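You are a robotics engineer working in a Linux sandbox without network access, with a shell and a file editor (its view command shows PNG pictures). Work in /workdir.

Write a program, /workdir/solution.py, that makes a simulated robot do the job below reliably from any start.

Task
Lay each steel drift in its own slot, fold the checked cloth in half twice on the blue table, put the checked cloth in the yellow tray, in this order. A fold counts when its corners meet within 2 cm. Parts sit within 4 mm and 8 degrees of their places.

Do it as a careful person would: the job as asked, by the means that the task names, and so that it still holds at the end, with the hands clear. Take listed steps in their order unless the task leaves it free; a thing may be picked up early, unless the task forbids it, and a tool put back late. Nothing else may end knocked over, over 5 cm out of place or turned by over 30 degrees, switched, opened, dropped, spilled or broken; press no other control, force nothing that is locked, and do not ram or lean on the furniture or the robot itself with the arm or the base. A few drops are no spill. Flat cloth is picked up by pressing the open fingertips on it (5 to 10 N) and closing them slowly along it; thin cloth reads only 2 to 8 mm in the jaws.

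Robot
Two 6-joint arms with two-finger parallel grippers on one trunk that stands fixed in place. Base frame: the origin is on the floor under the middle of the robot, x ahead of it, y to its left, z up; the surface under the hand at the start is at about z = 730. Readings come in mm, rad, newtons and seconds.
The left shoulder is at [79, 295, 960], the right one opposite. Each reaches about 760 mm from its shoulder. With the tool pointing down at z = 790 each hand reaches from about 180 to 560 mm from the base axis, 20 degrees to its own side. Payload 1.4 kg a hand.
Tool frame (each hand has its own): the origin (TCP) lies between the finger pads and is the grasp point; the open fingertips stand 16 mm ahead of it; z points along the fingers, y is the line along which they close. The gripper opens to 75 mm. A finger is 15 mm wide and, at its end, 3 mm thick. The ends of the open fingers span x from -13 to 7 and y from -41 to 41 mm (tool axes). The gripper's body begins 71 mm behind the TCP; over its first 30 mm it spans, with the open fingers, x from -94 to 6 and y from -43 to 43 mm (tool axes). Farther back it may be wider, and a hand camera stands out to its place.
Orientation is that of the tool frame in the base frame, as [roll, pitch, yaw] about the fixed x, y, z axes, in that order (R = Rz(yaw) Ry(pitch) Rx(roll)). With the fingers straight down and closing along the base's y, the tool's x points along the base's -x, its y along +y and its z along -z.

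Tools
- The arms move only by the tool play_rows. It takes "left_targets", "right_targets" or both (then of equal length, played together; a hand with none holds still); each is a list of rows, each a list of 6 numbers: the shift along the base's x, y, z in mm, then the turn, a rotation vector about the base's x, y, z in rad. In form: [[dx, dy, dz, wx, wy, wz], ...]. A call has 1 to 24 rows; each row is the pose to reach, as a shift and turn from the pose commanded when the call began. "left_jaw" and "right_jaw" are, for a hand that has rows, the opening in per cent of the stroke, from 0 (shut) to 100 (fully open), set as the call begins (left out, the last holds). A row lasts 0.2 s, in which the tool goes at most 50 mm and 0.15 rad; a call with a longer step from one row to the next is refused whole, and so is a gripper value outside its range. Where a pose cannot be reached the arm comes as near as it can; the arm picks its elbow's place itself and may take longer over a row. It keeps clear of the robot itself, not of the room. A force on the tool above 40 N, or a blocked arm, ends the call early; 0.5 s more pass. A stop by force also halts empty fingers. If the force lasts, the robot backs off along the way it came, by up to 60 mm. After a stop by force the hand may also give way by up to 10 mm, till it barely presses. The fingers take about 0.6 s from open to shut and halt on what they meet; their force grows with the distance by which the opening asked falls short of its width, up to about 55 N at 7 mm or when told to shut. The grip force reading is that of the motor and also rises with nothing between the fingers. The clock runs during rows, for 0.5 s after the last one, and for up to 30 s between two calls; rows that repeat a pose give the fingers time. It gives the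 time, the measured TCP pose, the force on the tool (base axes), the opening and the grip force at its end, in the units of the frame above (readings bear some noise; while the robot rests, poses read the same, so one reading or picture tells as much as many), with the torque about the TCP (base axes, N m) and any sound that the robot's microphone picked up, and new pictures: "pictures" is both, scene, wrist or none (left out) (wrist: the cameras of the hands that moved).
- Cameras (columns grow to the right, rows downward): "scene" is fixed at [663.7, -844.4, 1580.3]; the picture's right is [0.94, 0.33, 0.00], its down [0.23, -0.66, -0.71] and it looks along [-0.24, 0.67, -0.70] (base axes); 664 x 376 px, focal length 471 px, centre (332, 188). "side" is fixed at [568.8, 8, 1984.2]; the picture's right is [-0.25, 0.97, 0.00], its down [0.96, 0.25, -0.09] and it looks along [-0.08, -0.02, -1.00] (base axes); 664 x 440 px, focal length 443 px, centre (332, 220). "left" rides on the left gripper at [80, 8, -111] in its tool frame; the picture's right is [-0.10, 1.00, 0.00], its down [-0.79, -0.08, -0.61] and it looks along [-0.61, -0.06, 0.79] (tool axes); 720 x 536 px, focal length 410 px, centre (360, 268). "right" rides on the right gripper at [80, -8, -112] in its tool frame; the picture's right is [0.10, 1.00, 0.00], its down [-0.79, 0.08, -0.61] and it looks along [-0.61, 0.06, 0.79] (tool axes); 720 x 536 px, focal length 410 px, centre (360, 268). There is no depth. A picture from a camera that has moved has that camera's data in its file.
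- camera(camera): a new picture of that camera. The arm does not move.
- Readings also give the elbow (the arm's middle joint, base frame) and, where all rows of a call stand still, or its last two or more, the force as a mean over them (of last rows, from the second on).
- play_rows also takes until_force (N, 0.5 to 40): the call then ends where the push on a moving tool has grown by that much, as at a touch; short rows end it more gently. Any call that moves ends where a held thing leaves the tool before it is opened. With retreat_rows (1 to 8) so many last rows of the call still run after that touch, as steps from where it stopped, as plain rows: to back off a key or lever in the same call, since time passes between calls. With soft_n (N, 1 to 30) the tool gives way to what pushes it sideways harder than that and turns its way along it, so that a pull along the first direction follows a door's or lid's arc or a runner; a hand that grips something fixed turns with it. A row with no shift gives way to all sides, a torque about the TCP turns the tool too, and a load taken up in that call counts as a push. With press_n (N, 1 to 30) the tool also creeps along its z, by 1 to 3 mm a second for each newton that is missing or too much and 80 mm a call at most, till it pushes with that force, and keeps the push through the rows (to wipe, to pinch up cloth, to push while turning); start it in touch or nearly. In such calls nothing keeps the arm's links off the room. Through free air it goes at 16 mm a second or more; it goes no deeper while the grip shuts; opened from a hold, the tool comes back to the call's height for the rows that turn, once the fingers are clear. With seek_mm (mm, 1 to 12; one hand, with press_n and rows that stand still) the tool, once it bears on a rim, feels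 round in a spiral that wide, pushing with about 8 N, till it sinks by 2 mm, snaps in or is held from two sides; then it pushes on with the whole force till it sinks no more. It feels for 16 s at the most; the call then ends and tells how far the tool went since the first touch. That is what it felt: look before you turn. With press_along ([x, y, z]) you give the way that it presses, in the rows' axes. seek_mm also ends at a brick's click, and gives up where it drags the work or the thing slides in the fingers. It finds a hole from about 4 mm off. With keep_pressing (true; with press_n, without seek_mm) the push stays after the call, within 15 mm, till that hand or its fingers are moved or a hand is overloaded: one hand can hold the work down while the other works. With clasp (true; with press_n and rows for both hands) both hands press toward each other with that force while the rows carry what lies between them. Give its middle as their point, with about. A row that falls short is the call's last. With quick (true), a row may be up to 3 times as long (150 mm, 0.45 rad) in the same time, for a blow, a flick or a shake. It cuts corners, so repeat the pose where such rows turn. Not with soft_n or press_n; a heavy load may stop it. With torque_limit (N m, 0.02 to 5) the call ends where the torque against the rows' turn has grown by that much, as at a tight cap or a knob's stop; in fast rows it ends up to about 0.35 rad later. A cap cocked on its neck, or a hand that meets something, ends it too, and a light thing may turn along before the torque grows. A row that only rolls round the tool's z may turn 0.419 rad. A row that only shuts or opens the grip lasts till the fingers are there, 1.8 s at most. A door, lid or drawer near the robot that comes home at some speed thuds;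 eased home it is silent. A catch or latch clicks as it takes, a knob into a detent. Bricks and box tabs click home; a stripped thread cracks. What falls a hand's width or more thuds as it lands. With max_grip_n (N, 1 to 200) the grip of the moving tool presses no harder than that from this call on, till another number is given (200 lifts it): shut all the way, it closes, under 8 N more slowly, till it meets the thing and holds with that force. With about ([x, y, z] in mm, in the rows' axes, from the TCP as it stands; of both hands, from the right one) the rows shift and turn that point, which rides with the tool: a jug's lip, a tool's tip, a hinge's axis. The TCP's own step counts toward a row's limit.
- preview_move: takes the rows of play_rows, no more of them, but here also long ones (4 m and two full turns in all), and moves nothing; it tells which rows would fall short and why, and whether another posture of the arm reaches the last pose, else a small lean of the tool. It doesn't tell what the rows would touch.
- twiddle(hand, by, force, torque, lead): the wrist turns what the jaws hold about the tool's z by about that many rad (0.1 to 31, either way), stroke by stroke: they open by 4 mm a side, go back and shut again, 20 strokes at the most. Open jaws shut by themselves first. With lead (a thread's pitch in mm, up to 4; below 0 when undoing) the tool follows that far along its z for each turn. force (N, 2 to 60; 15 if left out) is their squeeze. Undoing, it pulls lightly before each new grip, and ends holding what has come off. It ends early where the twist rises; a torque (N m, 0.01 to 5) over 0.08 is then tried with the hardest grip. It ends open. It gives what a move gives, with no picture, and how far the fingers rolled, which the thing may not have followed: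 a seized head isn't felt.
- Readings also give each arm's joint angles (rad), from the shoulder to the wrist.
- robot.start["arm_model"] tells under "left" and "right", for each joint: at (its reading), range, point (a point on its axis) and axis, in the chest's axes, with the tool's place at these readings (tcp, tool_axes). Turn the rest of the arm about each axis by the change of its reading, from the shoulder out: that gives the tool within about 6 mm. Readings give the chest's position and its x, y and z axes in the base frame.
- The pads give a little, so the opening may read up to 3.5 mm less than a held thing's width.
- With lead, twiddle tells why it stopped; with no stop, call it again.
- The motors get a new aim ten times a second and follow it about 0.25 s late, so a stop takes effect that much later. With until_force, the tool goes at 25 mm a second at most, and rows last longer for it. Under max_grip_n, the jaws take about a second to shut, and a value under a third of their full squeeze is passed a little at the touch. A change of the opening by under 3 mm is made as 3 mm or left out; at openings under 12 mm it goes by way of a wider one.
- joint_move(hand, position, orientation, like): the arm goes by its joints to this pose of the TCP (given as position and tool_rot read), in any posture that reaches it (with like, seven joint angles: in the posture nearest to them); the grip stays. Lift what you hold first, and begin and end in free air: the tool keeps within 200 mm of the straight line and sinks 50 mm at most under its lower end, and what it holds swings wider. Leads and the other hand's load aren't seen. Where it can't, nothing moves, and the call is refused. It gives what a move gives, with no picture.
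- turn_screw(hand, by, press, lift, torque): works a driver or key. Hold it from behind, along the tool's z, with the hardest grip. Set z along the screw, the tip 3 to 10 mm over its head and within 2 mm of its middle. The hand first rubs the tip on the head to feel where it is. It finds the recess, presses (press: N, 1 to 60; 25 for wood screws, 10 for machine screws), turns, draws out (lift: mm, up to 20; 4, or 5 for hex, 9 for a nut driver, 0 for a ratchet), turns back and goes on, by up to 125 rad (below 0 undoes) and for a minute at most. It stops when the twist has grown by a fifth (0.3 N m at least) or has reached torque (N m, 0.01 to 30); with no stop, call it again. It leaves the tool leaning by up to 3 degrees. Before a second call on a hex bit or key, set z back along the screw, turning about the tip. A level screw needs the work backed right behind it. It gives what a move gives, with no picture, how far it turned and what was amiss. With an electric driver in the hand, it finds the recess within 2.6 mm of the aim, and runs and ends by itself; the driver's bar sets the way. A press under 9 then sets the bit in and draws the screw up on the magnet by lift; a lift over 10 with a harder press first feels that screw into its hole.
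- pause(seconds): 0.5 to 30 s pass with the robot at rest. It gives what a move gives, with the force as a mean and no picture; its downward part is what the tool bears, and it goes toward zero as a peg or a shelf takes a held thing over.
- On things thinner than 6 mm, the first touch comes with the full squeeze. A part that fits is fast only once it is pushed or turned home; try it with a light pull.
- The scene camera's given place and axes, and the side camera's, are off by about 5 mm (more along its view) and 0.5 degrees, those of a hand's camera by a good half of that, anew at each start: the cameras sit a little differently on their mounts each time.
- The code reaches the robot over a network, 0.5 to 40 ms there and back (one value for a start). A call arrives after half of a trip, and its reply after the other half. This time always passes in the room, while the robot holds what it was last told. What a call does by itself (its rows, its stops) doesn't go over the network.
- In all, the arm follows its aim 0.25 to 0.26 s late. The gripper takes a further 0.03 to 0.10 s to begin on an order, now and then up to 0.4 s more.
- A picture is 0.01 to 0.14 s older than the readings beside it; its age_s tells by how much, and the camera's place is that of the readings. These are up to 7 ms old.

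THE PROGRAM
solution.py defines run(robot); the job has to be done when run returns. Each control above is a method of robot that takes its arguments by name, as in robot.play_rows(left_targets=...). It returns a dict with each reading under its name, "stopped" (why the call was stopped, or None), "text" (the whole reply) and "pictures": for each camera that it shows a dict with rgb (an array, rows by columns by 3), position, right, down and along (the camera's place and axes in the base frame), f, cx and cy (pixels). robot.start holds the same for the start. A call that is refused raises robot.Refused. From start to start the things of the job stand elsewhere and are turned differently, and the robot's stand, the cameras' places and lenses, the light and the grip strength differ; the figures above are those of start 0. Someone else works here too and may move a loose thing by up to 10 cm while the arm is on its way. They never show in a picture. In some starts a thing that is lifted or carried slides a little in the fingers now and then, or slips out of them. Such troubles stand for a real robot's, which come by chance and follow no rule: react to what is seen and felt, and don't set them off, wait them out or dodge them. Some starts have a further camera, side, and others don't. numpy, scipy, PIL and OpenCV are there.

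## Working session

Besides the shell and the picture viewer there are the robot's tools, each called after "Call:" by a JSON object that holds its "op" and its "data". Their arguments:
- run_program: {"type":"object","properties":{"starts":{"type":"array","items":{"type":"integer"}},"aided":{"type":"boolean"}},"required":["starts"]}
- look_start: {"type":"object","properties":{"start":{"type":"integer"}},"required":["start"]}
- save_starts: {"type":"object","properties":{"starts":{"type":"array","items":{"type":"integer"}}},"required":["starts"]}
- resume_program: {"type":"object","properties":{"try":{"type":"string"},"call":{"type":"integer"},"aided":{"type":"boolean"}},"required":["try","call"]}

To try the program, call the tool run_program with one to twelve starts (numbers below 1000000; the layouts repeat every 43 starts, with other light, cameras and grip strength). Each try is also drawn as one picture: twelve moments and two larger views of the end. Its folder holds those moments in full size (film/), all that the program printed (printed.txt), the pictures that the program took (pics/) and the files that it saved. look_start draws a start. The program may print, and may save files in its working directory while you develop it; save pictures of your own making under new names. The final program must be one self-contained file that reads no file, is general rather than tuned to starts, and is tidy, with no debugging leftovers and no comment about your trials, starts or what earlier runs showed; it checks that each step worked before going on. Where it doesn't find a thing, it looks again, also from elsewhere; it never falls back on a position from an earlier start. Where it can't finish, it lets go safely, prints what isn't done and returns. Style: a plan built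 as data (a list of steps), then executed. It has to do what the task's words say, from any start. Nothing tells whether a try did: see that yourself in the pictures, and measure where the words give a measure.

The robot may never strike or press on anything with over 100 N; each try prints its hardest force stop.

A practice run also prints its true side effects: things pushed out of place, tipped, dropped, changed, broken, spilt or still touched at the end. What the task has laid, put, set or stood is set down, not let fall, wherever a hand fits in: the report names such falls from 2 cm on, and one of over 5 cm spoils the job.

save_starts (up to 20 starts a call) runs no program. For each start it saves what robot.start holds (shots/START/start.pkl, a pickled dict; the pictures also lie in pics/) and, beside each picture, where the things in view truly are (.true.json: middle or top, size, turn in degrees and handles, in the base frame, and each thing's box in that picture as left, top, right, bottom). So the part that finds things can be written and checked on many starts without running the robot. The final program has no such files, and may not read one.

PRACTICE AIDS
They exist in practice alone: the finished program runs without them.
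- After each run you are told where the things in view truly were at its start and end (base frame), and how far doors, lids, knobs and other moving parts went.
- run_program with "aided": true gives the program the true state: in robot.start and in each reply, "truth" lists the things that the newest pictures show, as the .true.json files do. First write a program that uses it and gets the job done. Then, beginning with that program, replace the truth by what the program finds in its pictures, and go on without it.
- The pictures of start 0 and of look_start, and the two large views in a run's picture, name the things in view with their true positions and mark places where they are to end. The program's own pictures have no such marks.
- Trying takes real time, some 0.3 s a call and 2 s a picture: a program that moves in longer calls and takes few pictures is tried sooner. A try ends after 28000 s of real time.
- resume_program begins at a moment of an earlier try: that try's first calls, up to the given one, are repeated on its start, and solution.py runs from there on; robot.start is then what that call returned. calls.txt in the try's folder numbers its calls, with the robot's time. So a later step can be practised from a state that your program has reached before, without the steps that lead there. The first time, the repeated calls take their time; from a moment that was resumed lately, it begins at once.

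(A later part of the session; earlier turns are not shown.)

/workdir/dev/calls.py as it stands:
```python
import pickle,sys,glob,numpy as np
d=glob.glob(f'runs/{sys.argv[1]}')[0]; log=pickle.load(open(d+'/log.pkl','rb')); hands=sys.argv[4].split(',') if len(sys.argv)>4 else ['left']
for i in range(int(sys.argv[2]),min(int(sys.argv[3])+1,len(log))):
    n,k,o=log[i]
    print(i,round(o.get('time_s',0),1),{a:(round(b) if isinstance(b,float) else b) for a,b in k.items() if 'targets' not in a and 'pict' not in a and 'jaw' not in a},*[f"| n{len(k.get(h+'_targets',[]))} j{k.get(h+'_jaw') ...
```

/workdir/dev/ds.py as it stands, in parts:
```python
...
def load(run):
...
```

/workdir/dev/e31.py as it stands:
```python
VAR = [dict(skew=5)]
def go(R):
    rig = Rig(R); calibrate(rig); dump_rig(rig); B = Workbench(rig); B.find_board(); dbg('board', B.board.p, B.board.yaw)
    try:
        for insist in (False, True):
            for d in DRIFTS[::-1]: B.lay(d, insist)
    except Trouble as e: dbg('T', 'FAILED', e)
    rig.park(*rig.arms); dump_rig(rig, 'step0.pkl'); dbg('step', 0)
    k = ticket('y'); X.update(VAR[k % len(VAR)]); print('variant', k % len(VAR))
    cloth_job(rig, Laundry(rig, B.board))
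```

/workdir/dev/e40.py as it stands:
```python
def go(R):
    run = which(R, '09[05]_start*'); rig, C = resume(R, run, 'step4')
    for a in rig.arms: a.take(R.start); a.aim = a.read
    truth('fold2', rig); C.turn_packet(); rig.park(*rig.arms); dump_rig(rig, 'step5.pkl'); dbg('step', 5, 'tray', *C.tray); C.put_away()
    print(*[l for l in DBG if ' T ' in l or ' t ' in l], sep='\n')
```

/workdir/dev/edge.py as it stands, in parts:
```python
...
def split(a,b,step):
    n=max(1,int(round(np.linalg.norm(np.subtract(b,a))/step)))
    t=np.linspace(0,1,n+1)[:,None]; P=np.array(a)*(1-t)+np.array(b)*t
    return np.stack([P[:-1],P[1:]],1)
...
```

View /workdir/dev/m1.png

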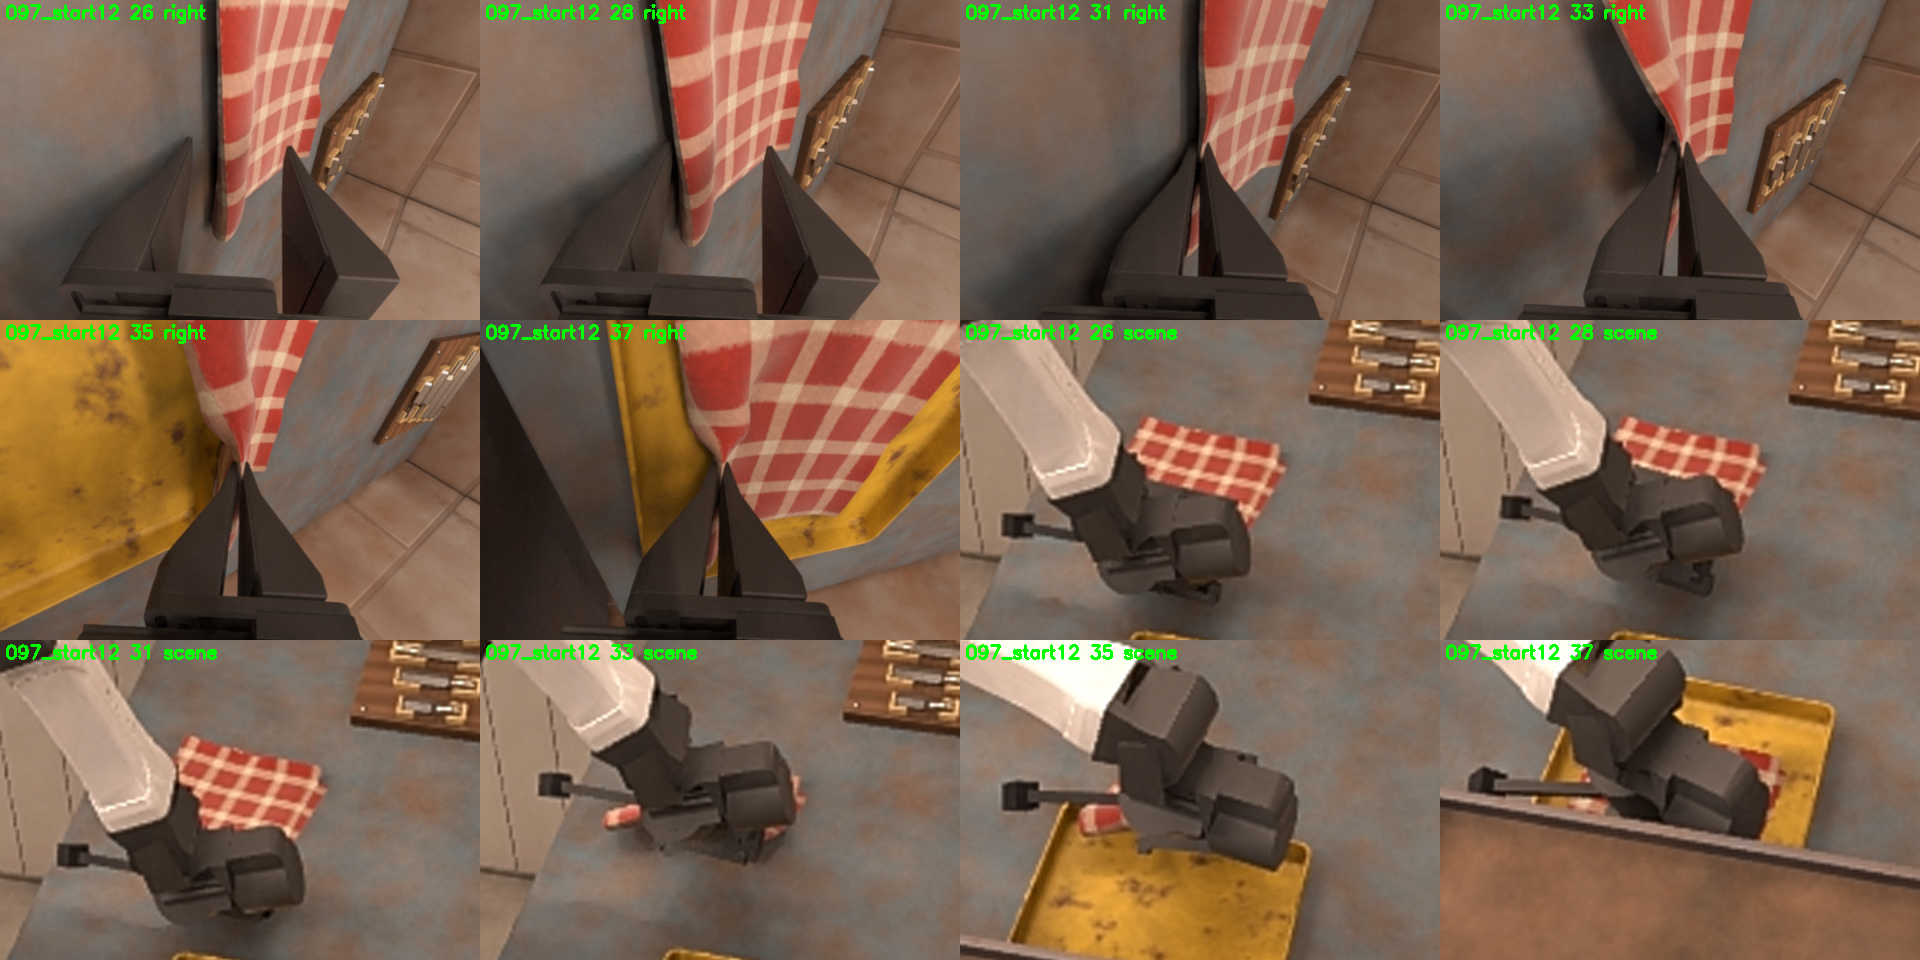

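```bash
cd /workdir && python3 dev/calls.py 097_start12 24 31 right; ls shots | wc -l; python3 - <<'EOF'
import pickle,glob,cv2,numpy as np
ims=[]
for d in sorted(glob.glob('shots/*'),key=lambda d:int(d.split('/')[1])):
    s=pickle.load(open(d+'/start.pkl','rb'))
    if 'side' in s['pictures']:
        im=cv2.resize(s['pictures']['side']['rgb'][:,:,::-1],(498,330)); cv2.putText(im,d[6:],(5,20),0,.7,(0,255,0),2); ims.append(im)
print(len(ims)); ims=ims[:12]
cv2.imwrite('dev/m1.png',np.vstack([np.hstack(ims[i:i+4]) for i in range(0,12,4)]))
EOF
```

```text
24 539.5 {} | n2 jNone [434, -114, 773] r[2.16, 0.05, 3.03] F[-1, 0, 1] w49.5 
25 541.0 {} | n5 jNone [430, -115, 765] r[2.16, 0.05, 3.03] F[0, -1, 3] w49.2 
26 541.8 {} | n1 jNone [430, -115, 765] r[2.16, 0.05, 3.03] F[0, -1, 4] w49.5 
27 544.0 {} | n9 jNone [443, -98, 768] r[2.17, 0.03, 2.98] F[1, 0, 0] w49.5 stopped in row 9 (right hand):
28 544.8 {} | n1 jNone [443, -98, 768] r[2.17, 0.03, 2.98] F[2, -1, 0] w49.5 
29 546.4 {'max_grip_n': 60} | n5 j0.0 [437, -106, 748] r[2.15, 0.04, 3.04] F[0, 1, 3] w3.6 
30 547.5 {} | n3 jNone [437, -106, 748] r[2.15, 0.04, 3.04] F[-1, 2, 3] w3.6 
31 548.2 {} | n1 jNone [437, -106, 748] r[2.15, 0.04, 3.04] F[0, 1, 3] w3.6 
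60
60
```

View /workdir/dev/m1.png

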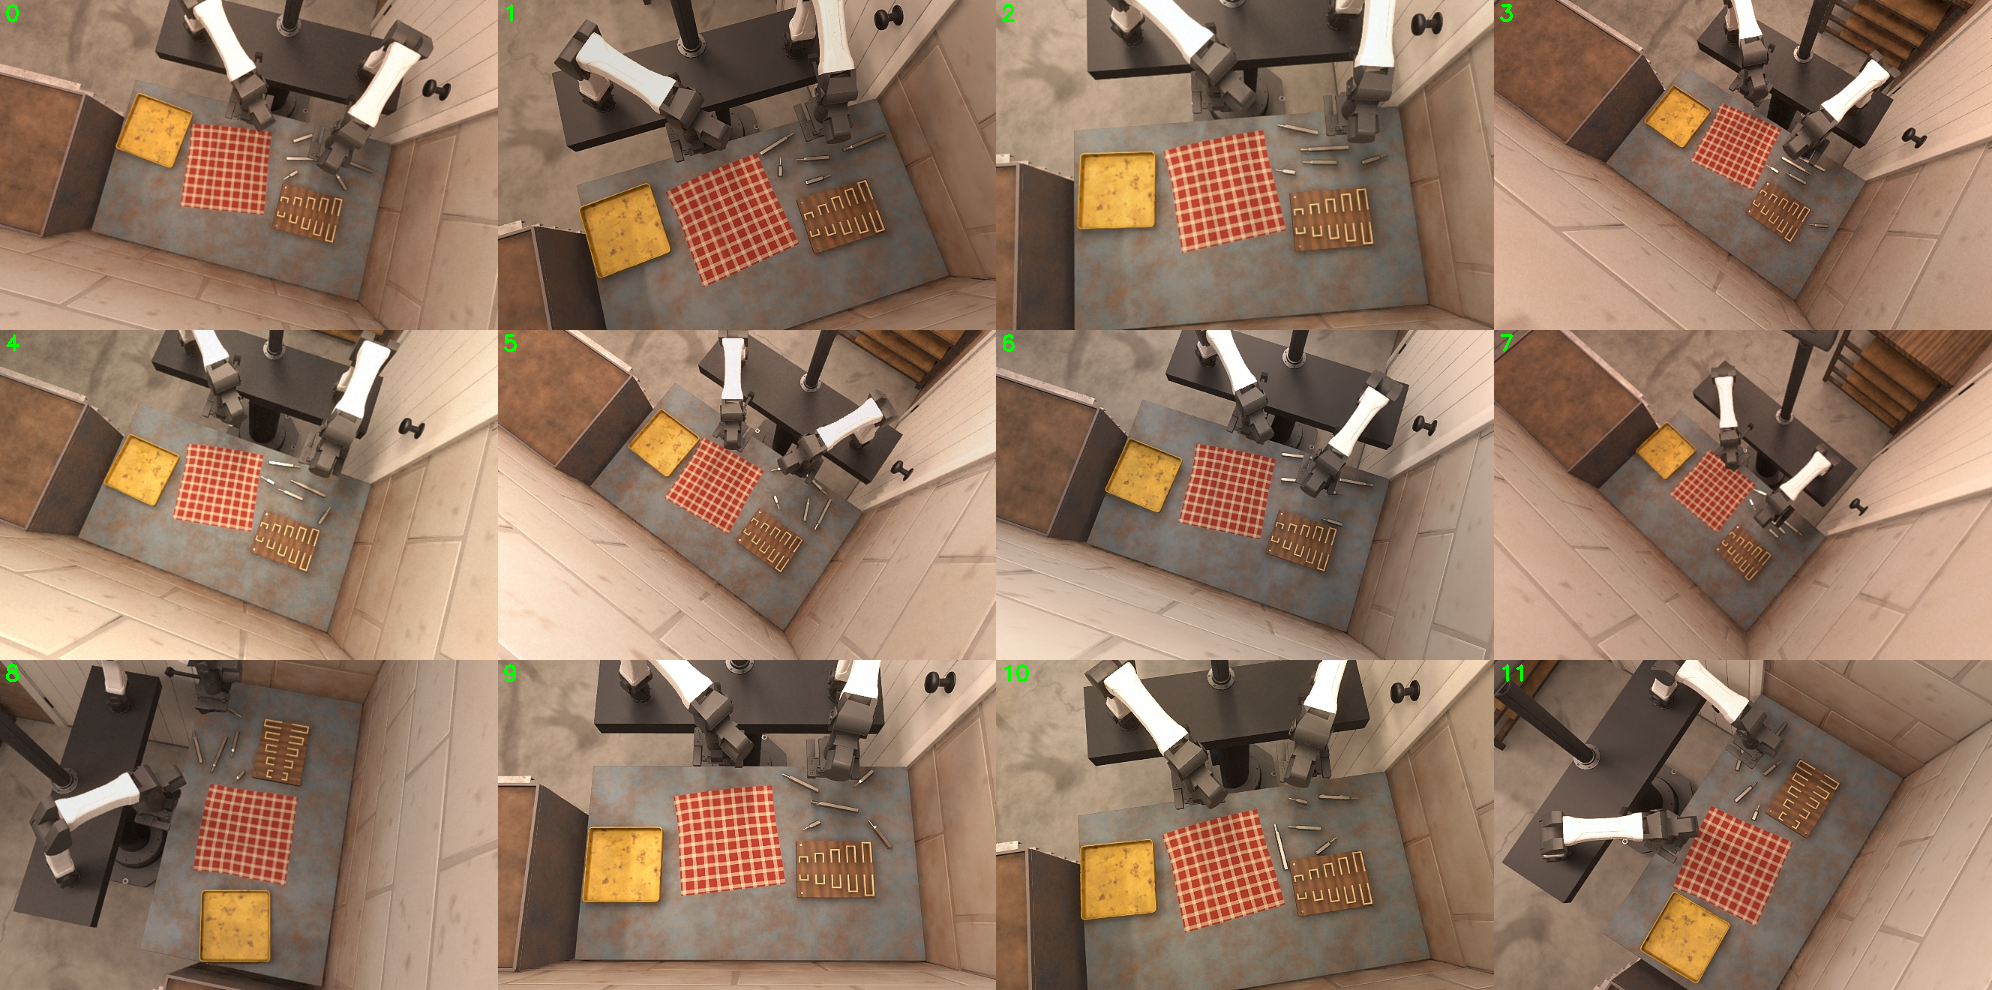

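```bash
cd /workdir && python3 - <<'EOF'
import pickle,glob,cv2,numpy as np,json
ims=[]
for n in (9,10,2):
  s=pickle.load(open(f'shots/{n}/start.pkl','rb'))
  T=json.load(open(glob.glob(f'shots/{n}/pics/*side.true.json')[0])); T=T if isinstance(T,list) else T.get('things',T)
  t=[x for x in T if x['name']=='blue table'][0]; c=t.get('top') or t.get('middle')
  for cam in ('side','scene'):
    p=s['pictures'][cam]; im=p['rgb'][:,:,::-1].copy(); k=1.0
    def pr(X):
        q=np.array(X,float)-p['position']; return (int(p['f']*(q@p['right'])/(q@p['along'])+p['cx']),int(p['f']*(q@p['down'])/(q@p['along'])+p['cy']))
    for gap,col in ((0,(0,255,0)),(40,(255,255,0)),(80,(0,0,255))):
        for z in (1100,1200): cv2.line(im,pr([c[0]-290,c[1]-500-gap,z]),pr([c[0]-100 if z==1100 else c[0]+290,c[1]-500-gap,z]),col,1)
    ims.append(cv2.copyMakeBorder(im,0,440-im.shape[0],0,0,0))
cv2.imwrite('dev/m1.png',np.vstack([np.hstack(ims[0::2]),np.hstack(ims[1::2])]))
EOF
```

```text
(no output)
```

View /workdir/dev/m1.png

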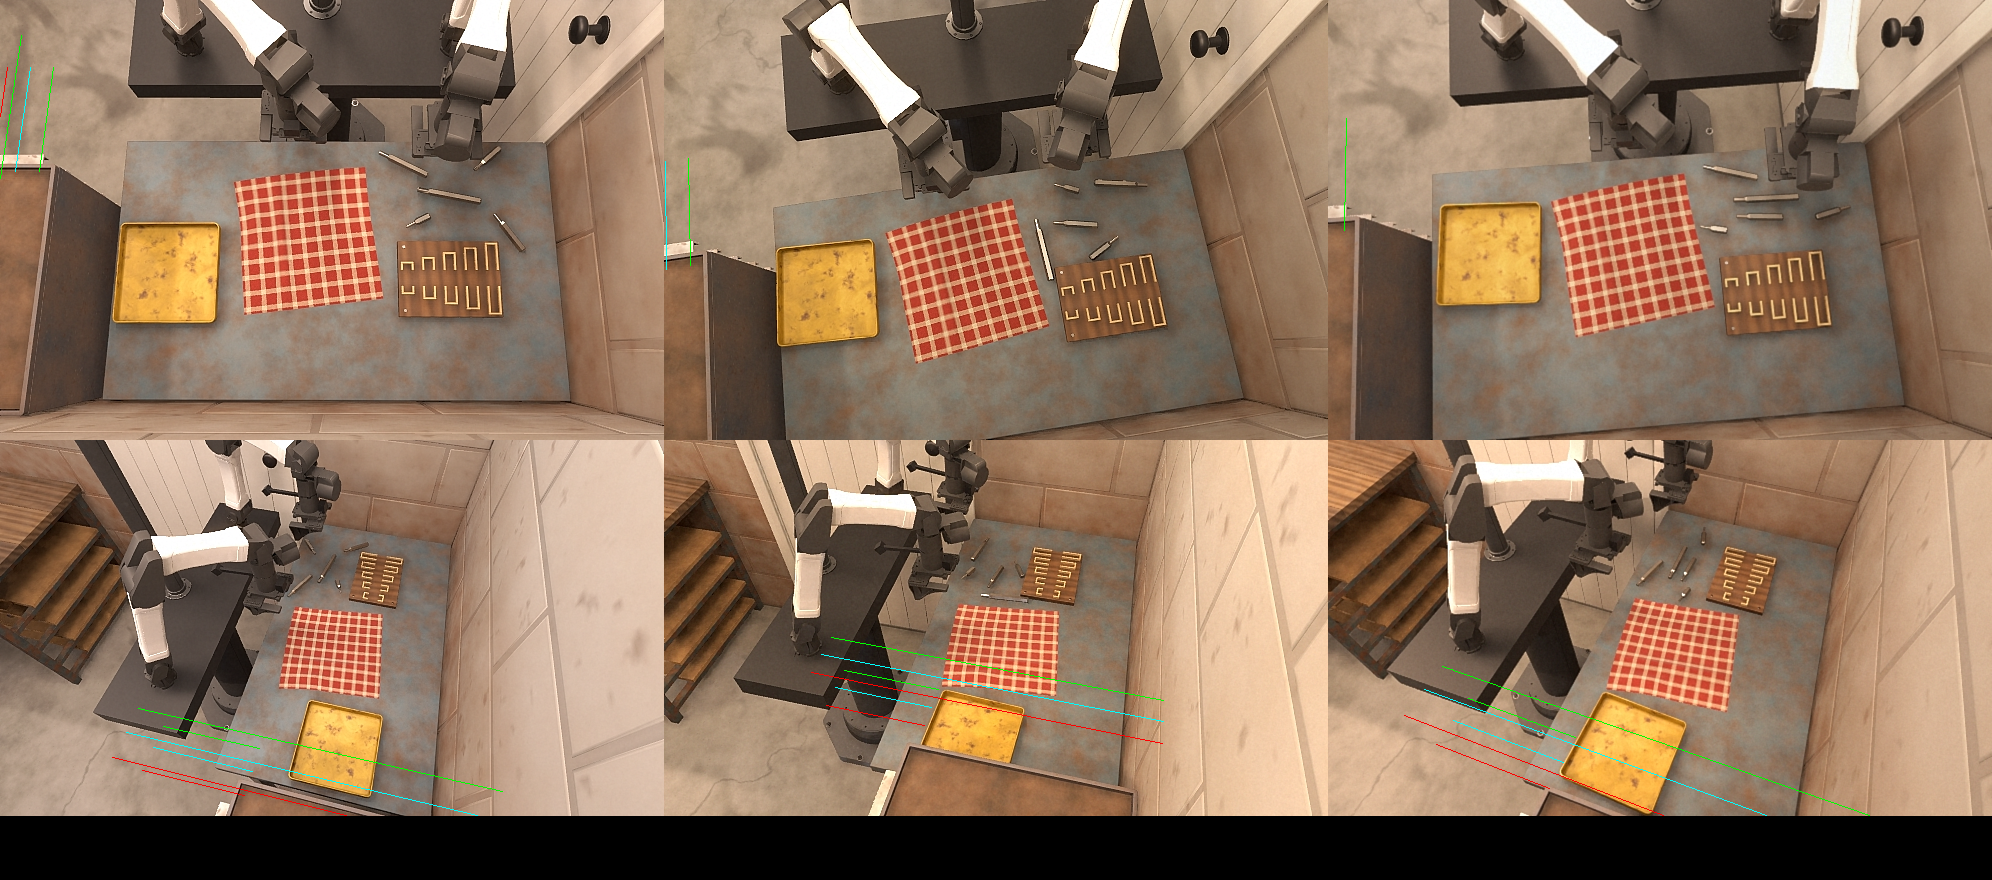

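```bash
cd /workdir; wc -l src/*.py dev/rec.py dev/e31.py dev/e40.py; cat src/60_cloth.py
```

```text
  230 src/10_geom.py
  124 src/20_table.py
  348 src/30_arm.py
   37 src/40_survey.py
  180 src/50_board.py
  311 src/55_drifts.py
  111 src/60_cloth.py
  308 src/65_fold.py
  116 dev/rec.py
   10 dev/e31.py
    5 dev/e40.py
 1780 total


# ---------------------------------------------------------------- the cloth

CLOTH = 317.0
TRAY, TRAY_RIM = 222.0, 30.0


def plan_colours(table, view, z=TABLE + 1):
    """The picture as a plan view, in log colours measured from those of the bare table, and where it shows anything."""
    points = PLAN_VIEW + np.float32([0, 0, z - TABLE])
    colours, shown = sample(view.log, view.project(points)), view.shows(points)
    shown &= view.pose.p[2] - z > 0.4 * norm(points - view.pose.p)
    bare = shown & (table.weight > 0)
    usual = np.percentile(warmth(colours[bare]), 50) if bare.any() else 0
    bare &= warmth(colours) <= usual + 0.3
    colours = colours - np.median(colours[bare if bare.any() else shown], 0)
    return np.moveaxis(colours * shown[..., None], 2, 0), shown & (colours.max(2) > -0.55)


def largest(mask, worth):
    count, labels = cv2.connectedComponents(mask.astype(np.uint8))
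    sums = np.bincount(labels.ravel(), (worth * mask).ravel(), count)
    return (labels == sums.argmax()) & (sums.max() > 0)


def cloth_marks(table, view, z=TABLE + 1):
    """Where a picture shows cloth colours, where red checks, and where anything but the dark hands."""
    (red, green, blue), shown = plan_colours(table, view, z)
    checks = red - green > 0.38
    bright = cv2.morphologyEx((2 * red - 2 * green + blue > 0.36).astype(np.uint8), cv2.MORPH_OPEN, disk(1))
    mask = cv2.morphologyEx((bright | checks) & table.holds(PLAN_VIEW, -5), cv2.MORPH_CLOSE, disk(5))
    mask = cv2.morphologyEx(mask, cv2.MORPH_OPEN, disk(2))
    return mask > 0, checks, shown


def cloth_mask(table, *views, z=TABLE + 1):
    """The ground that the cloth covers: some picture shows cloth there, and none shows anything else."""
    cloth, checks, shown = np.moveaxis([cloth_marks(table, view, z) for view in views], 1, 0)
    mask = cloth.any(0) & ~(shown & ~cloth).any(0)
    return largest(cv2.morphologyEx(mask.astype(np.uint8), cv2.MORPH_OPEN, disk(3)), checks.any(0))


def outline_of(mask):
    contours = cv2.findContours(mask.astype(np.uint8), cv2.RETR_EXTERNAL, cv2.CHAIN_APPROX_NONE)[0]
    return point_of(max(contours, key=len)[:, 0])


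def four_corners(outline):
    """Corners of a four-sided outline: near right, far right, far left, near left."""
    box = cv2.boxPoints(cv2.minAreaRect(outline.astype(np.float32))).astype(float)
    box = box[np.argsort(np.arctan2(*(box - box.mean(0)).T[::-1]))]
    box = np.roll(box, -unit(np.roll(box, -1, 0) - box)[:, 0].argmax(), 0)
    lines = []
    for a, b in zip(box, np.roll(box, -1, 0)):
        along = unit(b - a)
        out = np.array([along[1], -along[0]])
        t, depth = (outline - a) @ along / norm(b - a), (a - outline) @ out
        side = np.vstack([outline[(abs(t - 0.5) < 0.4) & (depth < 35)], a, b])
        vx, vy, x, y = cv2.fitLine(side.astype(np.float32), cv2.DIST_HUBER, 0, 0.01, 0.01).ravel()
        lines.append([-vy, vx, vx * y - vy * x])
    lines = np.array(lines)
    return np.array([np.linalg.solve(lines[[i - 1, i], :2], lines[[i - 1, i], 2]) for i in range(4)])


Patch = namedtuple("Patch", "centre yaw size filling")


def patch_of(mask):
    """The rectangle that a mask shows, or None; its yaw is within 45 degrees of straight ahead."""
    if mask.sum() * CELL ** 2 < 5000:
        return None
    c = four_corners(outline_of(mask))
    ahead, left = (c[1] - c[0] + c[2] - c[3]) / 2, (c[3] - c[0] + c[2] - c[1]) / 2
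    yaw = heading(unit(ahead) * norm(ahead) + [left[1], -left[0]])
    return Patch(c.mean(0), yaw, np.array([norm(ahead), norm(left)]), mask.sum() * CELL ** 2 / norm(ahead) / norm(left))


def resembles(patch, size, within):
    return bool(patch) and abs(patch.size - size).max() < within and patch.filling > 0.9


def plan_points(patch, points):
    return flat_pose(at(patch.centre, 0), patch.yaw)(np.c_[points, np.zeros(len(points))])[:, :2]


def gap_to(patch, points):
    """How far the nearest of these points lies outside the rectangle."""
    local = (np.asarray(points)[:, :2] - patch.centre) @ rot(UP * patch.yaw)[:2, :2]
    return (abs(local) - patch.size / 2).max(1).min()


def rim_of(patch):
    corners = np.array([[-1, -1], [1, -1], [1, 1], [-1, 1], [-1, -1]]) * patch.size / 2
    return plan_points(patch, np.vstack([np.linspace(a, b, 20) for a, b in zip(corners, corners[1:])]))


def tray_in(table, scene, *views):
    """The square that fits the yellow in these pictures best, or None. The scene counts least: furniture may hide the tray."""
    votes = 0.0
    for view in (scene,) + views:
        (_, green, blue), shown = plan_colours(table, view, TABLE + TRAY_RIM)
        yellow = cv2.morphologyEx((green - blue > 0.55).astype(np.uint8), cv2.MORPH_CLOSE, disk(3)) > 0
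        votes = votes + np.where(yellow, *([0.5, -0.1] if view is scene else [1, -1])) * shown * table.holds(PLAN_VIEW, -20)
    offsets, fits = np.dstack(np.meshgrid(*[np.arange(-450, 450, CELL)] * 2)), []
    for yaw in np.arange(-0.78, 0.78, 0.02):
        points = table.near_corner + [290, 200] + offsets @ rot(UP * yaw)[:2, :2].T
        score = cv2.blur(sample(np.float32(votes), cell_of(points)), (round(TRAY / CELL),) * 2)
        fits.append(Patch(points.reshape(-1, 2)[score.argmax()], yaw, np.array([TRAY, TRAY]), score.max()))
    tray = max(fits, key=lambda fit: fit.filling)
    return tray if tray.filling > 0.05 else None
```

```bash
cd /workdir; cat src/65_fold.py
```

```text
# ---------------------------------------------------------------- folding

X = dict(skew=5, F2=11, low2=7, W2=66, W1=60, pin=4, nose=0.96, push=8)
INSET, GAP, ROOM = 22.0, 9.0, 25.0

Grip = namedtuple("Grip", "span thick force squeeze")


class Track(namedtuple("Track", "start way tilt", defaults=[0.0])):
    """A line on the table, along which the fingers close; they are swung across it by tilt."""

    def point(self, along, aside=0.0):
        return self.start + along * toward(self.way) + aside * toward(self.way + np.pi / 2)

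    def moved(self, along, aside=0.0, turn=0.0):
        return Track(self.point(along, aside), self.way + turn, self.tilt)

    def hand(self, arm, along, height, lean=0.0, swing=0.0, level=False):
        """The pose with the fingertips over this point, swung along the track by lean and away from the shoulder
        by swing; if level, only across the track."""
        yaw = wrap(self.way + np.pi / 2 + 0.6 * arm.side, np.pi) - 0.6 * arm.side
        tip = at(self.point(along), TABLE + height + 6 * np.sin(self.tilt))
        away = yaw if level else heading(tip - arm.points[0])
        R = (rot(at(toward(away - np.pi / 2), 0) * swing) @ rot(at(toward(self.way - np.pi / 2), 0) * lean)
             @ hand_pose(UP, yaw, self.tilt).R)
        dip = 0 if level else abs(R[2, 1]) * arm.opening / 2
        return Pose(tip + UP * dip - R @ TIP, R)


def side_track(patch, turn, aside=0.0, tilt=0.0):
    """The track that enters a patch at the middle of a side, heading this many quarter turns left of its yaw."""
    return Track(patch.centre, patch.yaw + turn * np.pi / 2, tilt).moved(-patch.size[turn % 2] / 2, aside)


class Laundry:
    """The cloth and the tray."""

    def __init__(self, rig, board):
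        self.rig, self.table = rig, rig.table
        self.board, self.tray = Patch(board.p[:2], board.yaw, BOARD_SIZE, 1.0), None
        self.front = max(self.table.near_corner[0] + 40, 290)

    # ---- looking

    def views(self, *looks):
        """The scene, and a look by each of these arms at its spot."""
        rig, views = self.rig, []
        for arm, spot in looks:
            views.append(rig.look_at(arm, at(spot, TABLE), FAR_FOCUS))
            rig.park(arm)
        rig.park(*rig.arms)
        scene = rig.scene()
        self.table.add(scene)
        return [scene] + [view for view in views if view]

    def find(self, *size):
        """The cloth; the hands look as well unless the scene shows it in about this size."""
        mask = cloth_mask(self.table, *self.views())
        cloth = patch_of(mask)
        if not resembles(cloth, size, 25):
            centre = cloth.centre if cloth else self.table.near_corner + [230, 450]
            cloth = patch_of(cloth_mask(self.table, *self.views(*[(arm, centre + [0, 70 * arm.side]) for arm in self.rig.arms])))
        if not cloth:
            raise Trouble("the cloth is not to be seen")
        dbg('cloth', *cloth)
        return cloth

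    def find_tray(self):
        tray = tray_in(self.table, *self.views())
        for guess in ([250, 130], [130, 130], [370, 130]):
            spot = tray.centre if tray else self.table.near_corner + guess
            tray = tray_in(self.table, *self.views((self.rig.right, spot - [35, 0])))
            dbg('tray', *(tray or ()))
            if tray and norm(tray.centre - spot) < 25:
                self.tray = tray
                return
        raise Trouble("the tray is not to be seen")

    # ---- moving along tracks

    def poses(self, tracks, along, height, lean=0.0, level=False):
        """Each hand on its track, swung as little as its reach asks."""
        poses = {}
        for arm, track in tracks.items():
            choices = (track.hand(arm, along, height, lean, swing, level) for swing in sorted(np.arange(-6, 17) / 20, key=abs))
            poses[arm] = next((pose for pose in choices if self.rig.reaches(arm, pose)), None)
            if poses[arm] is None:
                raise Trouble(f"the cloth is out of the {arm.name} arm's reach")
        return poses

    def go(self, tracks, *rows, pace=15, **options):
        stops = [self.poses(tracks, *row) for row in rows]
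        return self.rig.move({arm: [stop[arm] for stop in stops] for arm in tracks}, pace=pace, **options)

    def corner(self, view, track, side, inset, depth=75):
        """The track moved so as to enter square to the hem, inset from the corner that a picture shows
        on its left (side 1) or right; None if it shows no such corner."""
        cloth, _, shown = cloth_marks(self.table, view, TABLE + 2)
        votes = (shown * (2.0 * cloth - 1)).astype(np.float32)
        along, aside = np.meshgrid(np.arange(depth, -50, -1.0), np.arange(-110, 50.0), indexing="ij")
        fits = []
        for turn in np.arange(-0.3, 0.31, 0.015):
            frame = track.moved(0, side * inset, turn)
            grid = sample(votes, cell_of(frame.point(along[..., None], side * aside[..., None])))
            errors = np.maximum(grid, 0).sum() - grid.cumsum(0).cumsum(1) + 0.7 * np.hypot(along, aside)
            best = np.unravel_index(errors.argmin(), errors.shape)
            margin = min(errors[(abs(offset - offset[best]) > 6)].min() for offset in (along, aside)) - errors[best]
            fits.append((errors[best], margin, frame.moved(along[best] - 0.5, side * (aside[best] + 0.5 - inset))))
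        errors, margin, found = min(fits, key=lambda fit: fit[0])
        dbg('corner', errors, margin, found.start - track.start, found.way - track.way)
        return found if errors < 900 else None

    # ---- sliding

    def with_room(self, cloth):
        """The patch moved sideways as far as it needs to keep off the board and the tray."""
        rims = np.vstack([rim_of(self.board), rim_of(self.tray)])
        shift = max(np.arange(-120.0, 121, 4), key=lambda y: min(gap_to(cloth, rims - [0, y]), ROOM) - 0.1 * abs(y))
        return cloth._replace(centre=cloth.centre + [0, shift])

    def slide(self, cloth, goal, yaw, lead=0.0):
        """Slide the cloth under the tips of both hands, which stand lead ahead of its middle."""
        rig, steps = self.rig, []
        for t in np.linspace(0, 1, 7):
            there = cloth._replace(centre=cloth.centre + (goal - cloth.centre) * [np.sin(t * np.pi / 2), t],
                                   yaw=cloth.yaw + (yaw - cloth.yaw) * t)
            there = self.with_room(there) if t else there
            across = Track(there.centre, there.yaw).moved(lead)
            steps.append({rig.left: across._replace(tilt=0.23 * abs(there.yaw)).moved(0, 110 + 3 * t),
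                          rig.right: across.moved(0, -110 - 3 * t, -np.pi / 2)})
        dbg('slide to', there.centre, there.yaw)
        self.go(steps[0], (0, 70), (0, 25), pace=25, jaw=0, max_grip_n=10)
        rig.settle(self.poses(steps[0], 0, 15), 2, 1)
        rig.press(self.poses(steps[0], 0, 3), -3 * UP)
        stops = [self.poses(step, 0, 3) for step in steps[1:]]
        rig.move({arm: [stop[arm] for stop in stops] for arm in rig.arms}, pace=10, hold=2, force=-3 * UP)
        here = {arm: track._replace(start=arm.pose(TIP)[:2]) for arm, track in steps[-1].items()}
        rig.press(self.poses(here, 0, 3), -3 * UP)
        self.go(here, (0, 20), (0, 90), pace=15)

    def square_up(self):
        """Bring the open cloth between the board and the tray, its hem square to the robot."""
        self.find_tray()
        for _ in range(3):
            cloth = self.find(CLOTH, CLOTH)
            goal = self.with_room(cloth._replace(centre=np.array([self.front + CLOTH / 2 + 15, cloth.centre[1]]), yaw=0.0))
            ahead, aside = cloth.centre - goal.centre
            if abs(cloth.yaw) < 0.07 and abs(aside) < 14 and ahead > -25:
                return
            self.slide(cloth, goal.centre, 0.0, -np.clip(ahead, 0, 60))
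            truth('squared', self.rig)

    def turn_strip(self):
        """Turn the folded cloth till one of its ends faces the robot."""
        strip = self.find(CLOTH / 2, CLOTH)
        self.slide(strip, np.array([self.front + 165, -20]), 1.3)
        truth('fold1', self.rig)

    # ---- folding

    def hover(self, tracks, opening):
        for arm, pose in self.poses(tracks, 0, 70, 0.0, True).items():
            self.rig.travel(arm, pose, jaw=opening, max_grip_n=200)

    def scoop(self, tracks, grip):
        """Take the hem where each track starts: one finger scrapes along the table while the other holds the cloth down.
        Returns the tracks, starting at the closed fingers, and how much cloth each hand has taken."""
        rig, arms = self.rig, list(tracks)
        middle, height, lean = grip.span / 2 - GAP, 1 + grip.thick / 2, grip.thick / grip.span
        goals, above = (self.poses(tracks, middle, height + rise, lean, True) for rise in (0, 12))
        self.go(tracks, (middle, height + 30, lean, True), (middle, height + 12, lean, True), pace=20, hold=1, jaw=grip.span)
        rig.settle(above, 1.5, 2)
        rig.press(goals, -grip.force * UP, rows=5, pictures='wrist')
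        taken = {arm: (arm.pose(TIP)[:2] - track.start) @ toward(track.way) + grip.span / 2 for arm, track in tracks.items()}
        rig.stay(arms, 12 if grip.squeeze < 8 else 6, jaw=0, max_grip_n=grip.squeeze, pictures='wrist')
        rig.press({arm: Pose(at(arm.pose.p, goal.p[2]), goal.R) for arm, goal in goals.items()}, -UP)
        rig.stay(arms, 3)
        rig.stay(arms, 3, jaw=0, max_grip_n=60)
        held = {arm: track._replace(start=arm.pose(TIP)[:2]) for arm, track in tracks.items()}
        self.go(held, (2, 25, lean), (8, 60, lean), pace=12, hold=1, pictures='wrist')
        behind = [self.left_behind(arm, track) for arm, track in held.items()]
        dbg('T scoop', *[int(v) for v in taken.values()], 'jaws', *[arm.opening for arm in arms], 'behind', *behind)
        truth('lifted', rig)
        if min(arm.opening for arm in arms) > 1 and max(behind) < 0.5:
            return held, taken
        self.let_go(held)
        return None, None

    def left_behind(self, arm, track):
        """How much of the ground where the hem lay still shows cloth."""
        cloth, _, shown = cloth_marks(self.table, arm.view(self.rig.pictures[arm.name]))
        along, aside = np.meshgrid(np.arange(-22, -9.0), np.arange(-12, 13.0))
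        return sample((cloth & shown).astype(np.float32), cell_of(track.point(along[..., None], aside[..., None]))).mean()

    def let_go(self, held):
        """Lay a hem back where it was taken."""
        self.go(held, (0, 30), (-10, 14), pace=12, hold=1)
        self.rig.stay(list(held), 5, jaw=60)
        self.go(held, (-15, 35), (-10, 90))

    def fold(self, edge, width, grip, low, skew=0.0):
        """Carry the near corners over to the far ones, and stroke the hem flat. False if they were not taken."""
        rig = self.rig
        tracks = {arm: edge.moved(0, arm.side * (width / 2 - INSET)) for arm in rig.arms}
        self.hover(tracks, grip.span)
        seen = {arm: self.corner(rig.look(arm), track, arm.side, INSET) for arm, track in tracks.items()}
        if not all(seen.values()):
            return False
        held, taken = self.scoop({arm: track._replace(start=seen[arm].start) for arm, track in tracks.items()}, grip)
        if not held:
            return False
        left, right = (held[arm].start for arm in rig.arms)
        half, edge = norm(left - right) / 2 + 2, edge._replace(start=(left + right) / 2)
        back = min((self.front - min(left[0], right[0])) / np.cos(edge.way), 15)
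        self.go({arm: edge.moved(0, arm.side * half) for arm in rig.arms}, (back / 2, 100), (back, 150), hold=1)
        truth('high', rig)
        reach = 218 - np.mean(list(taken.values()))
        hem = edge.moved(back + reach, 0, np.pi)
        bed = {arm: hem.moved(0, -arm.side * half) for arm in rig.arms}
        self.go(bed, (reach - 3, 108), (135, 95), (100, 80), hold=1)
        truth('spread', rig)
        right = (self.corner(rig.snap(rig.right), bed[rig.right], 1, INSET, 60) or bed[rig.right])
        left = right.moved(0, 2 * INSET - width)
        left, right = (self.corner(rig.snap(rig.left), left, -1, INSET, 60) or left).start, right.start
        dbg('bottom', left - bed[rig.left].start, right - bed[rig.right].start, norm(left - right), 2 * half)
        hem = Track((left + right) / 2, heading(left - right) + np.pi / 2, edge.tilt)
        bed = {arm: hem.moved(taken[arm] - 3 - arm.side * skew * half * 2 / CLOTH, skew - arm.side * half) for arm in rig.arms}
        self.go(bed, (30, 55), (8, 27), (2, low + 9, -0.1), pace=12, hold=1)
        rig.settle(self.poses(bed, 2, low + 9, -0.1), 1.5, 2)
        truth('landed', rig)
        self.go(bed, (0, low, -0.1))
        rig.press(self.poses(bed, -2, low, -0.1), -X['pin'] * UP, rows=2)
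        truth('pinned', rig)
        rig.press(self.poses(bed, -2 - grip.span / 2, low + 3, -0.1), -X['pin'] * UP, rows=2, jaw=grip.span)
        rig.stay(rig.arms, 3)
        truth('opened', rig)
        here = {arm: track._replace(start=arm.pose(TIP)[:2]) for arm, track in bed.items()}
        rig.press(self.poses(here, 0, low, -0.1), -UP, rows=2)
        self.go(here, (0, low + 12, -0.1), (-20, low + 25), (-20, 80), pace=12)
        return True

    def first_fold(self):
        for _ in range(4):
            cloth = self.find(CLOTH, CLOTH)
            if self.fold(side_track(cloth, 0), CLOTH, Grip(X['W1'], 1, 9, 7), 3, X['skew']):
                return truth('fold1', self.rig)
        raise Trouble("the cloth's hem cannot be taken up")

    def second_fold(self):
        for _ in range(4):
            strip = self.find(CLOTH, CLOTH / 2)
            if self.fold(side_track(strip, 0, 0, 0.47), strip.size[1], Grip(X['W2'], 3, X['F2'], 60), X['low2']):
                return truth('fold2', self.rig)
        raise Trouble("the folded cloth's end cannot be taken up")

    # ---- putting away

    def turn_packet(self):
        """Slide the folded cloth round under one hand's open fingers, till its last fold faces the tray."""
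        rig, arm = self.rig, self.rig.right
        self.find_tray()
        packet = self.find(CLOTH / 2, CLOTH / 2)
        x = np.clip(self.tray.centre[0], self.front + 90, 440)
        goal = np.array([x, self.tray.centre[1] + TRAY / 2 + 135 + CLOTH / 4])
        turn = np.pi / 2 - packet.yaw
        steps = [{arm: Track(packet.centre + (goal - packet.centre) * t, np.pi / 2 + 0.45 + turn * (t - 0.5))}
                 for t in np.linspace(0, 1, 7)]
        rig.travel(arm, self.poses(steps[0], 0, 70, 0, True)[arm], jaw=STROKE)
        self.go(steps[0], (0, 30, 0, True), (0, 10, 0, True), hold=1)
        rig.press(self.poses(steps[0], 0, 5, 0, True), -4 * UP)
        rig.move({arm: [self.poses(step, 0, 5, 0, True)[arm] for step in steps[1:]]}, pace=10, hold=2, force=-4 * UP)
        here = {arm: steps[-1][arm]._replace(start=arm.pose(TIP)[:2])}
        rig.press(self.poses(here, 0, 5, 0, True), -4 * UP)
        self.go(here, (0, 25, 0, True), (0, 90, 0, True))
        truth('fold2', rig)

    def put_away(self):
        rig, arm = self.rig, self.rig.right
        packet = self.find(CLOTH / 2, CLOTH / 2)
        track, lean, span = side_track(packet, 1), X['nose'], 50
        ahead, rise = span / 2 * np.cos(lean), (span / 2 + 3) * np.sin(lean)
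        way = {arm: track}
        rig.travel(arm, self.poses(way, -25, 90, 0.3, True)[arm], jaw=span, max_grip_n=200)
        self.go(way, (ahead - 25, rise + 35, lean, True), (ahead - 22, rise + 8, lean, True), hold=1)
        rig.settle(self.poses(way, ahead - 22, rise + 8, lean, True), 1.5, 2)
        rig.press(self.poses(way, ahead - 20, rise, lean, True), -2 * UP)
        truth('before', rig)
        self.go(way, (ahead + 10 + X['push'], rise, lean, True), pace=6, hold=2, force=-2 * UP)
        truth('under', rig)
        way = {arm: track._replace(start=arm.pose(TIP)[:2]).moved(-ahead)}
        rig.press(self.poses(way, 4, 6, lean, True), -2 * UP, jaw=0, max_grip_n=60)
        rig.stay([arm], 3)
        truth('shut', rig)
        held = {arm: track._replace(start=arm.pose(TIP)[:2])}
        self.go(held, (0, 25, lean, True), (-5, 65, 0.8, True), pace=12, hold=1)
        truth('lifted', rig)
        bed = {arm: Track(self.tray.centre, self.tray.yaw + np.pi / 2).moved(-70)}
        rim = TRAY / 2 + 70
        self.go(bed, (rim + 50, 75, 0.7), (rim - 25, 80, 0.7), pace=15)
        truth('rim', rig)
        self.go(bed, (60, 62, 0.6), (10, 35, 0.45), (0, 22, 0.35), pace=12, hold=1)
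        truth('laid', rig)
        rig.stay([arm], 5, jaw=28)
        self.go(bed, (-10, 42, 0.3), (-15, 70, 0.2), (0, 120), pace=12)
        rig.park(arm)
        truth('end', rig)
```

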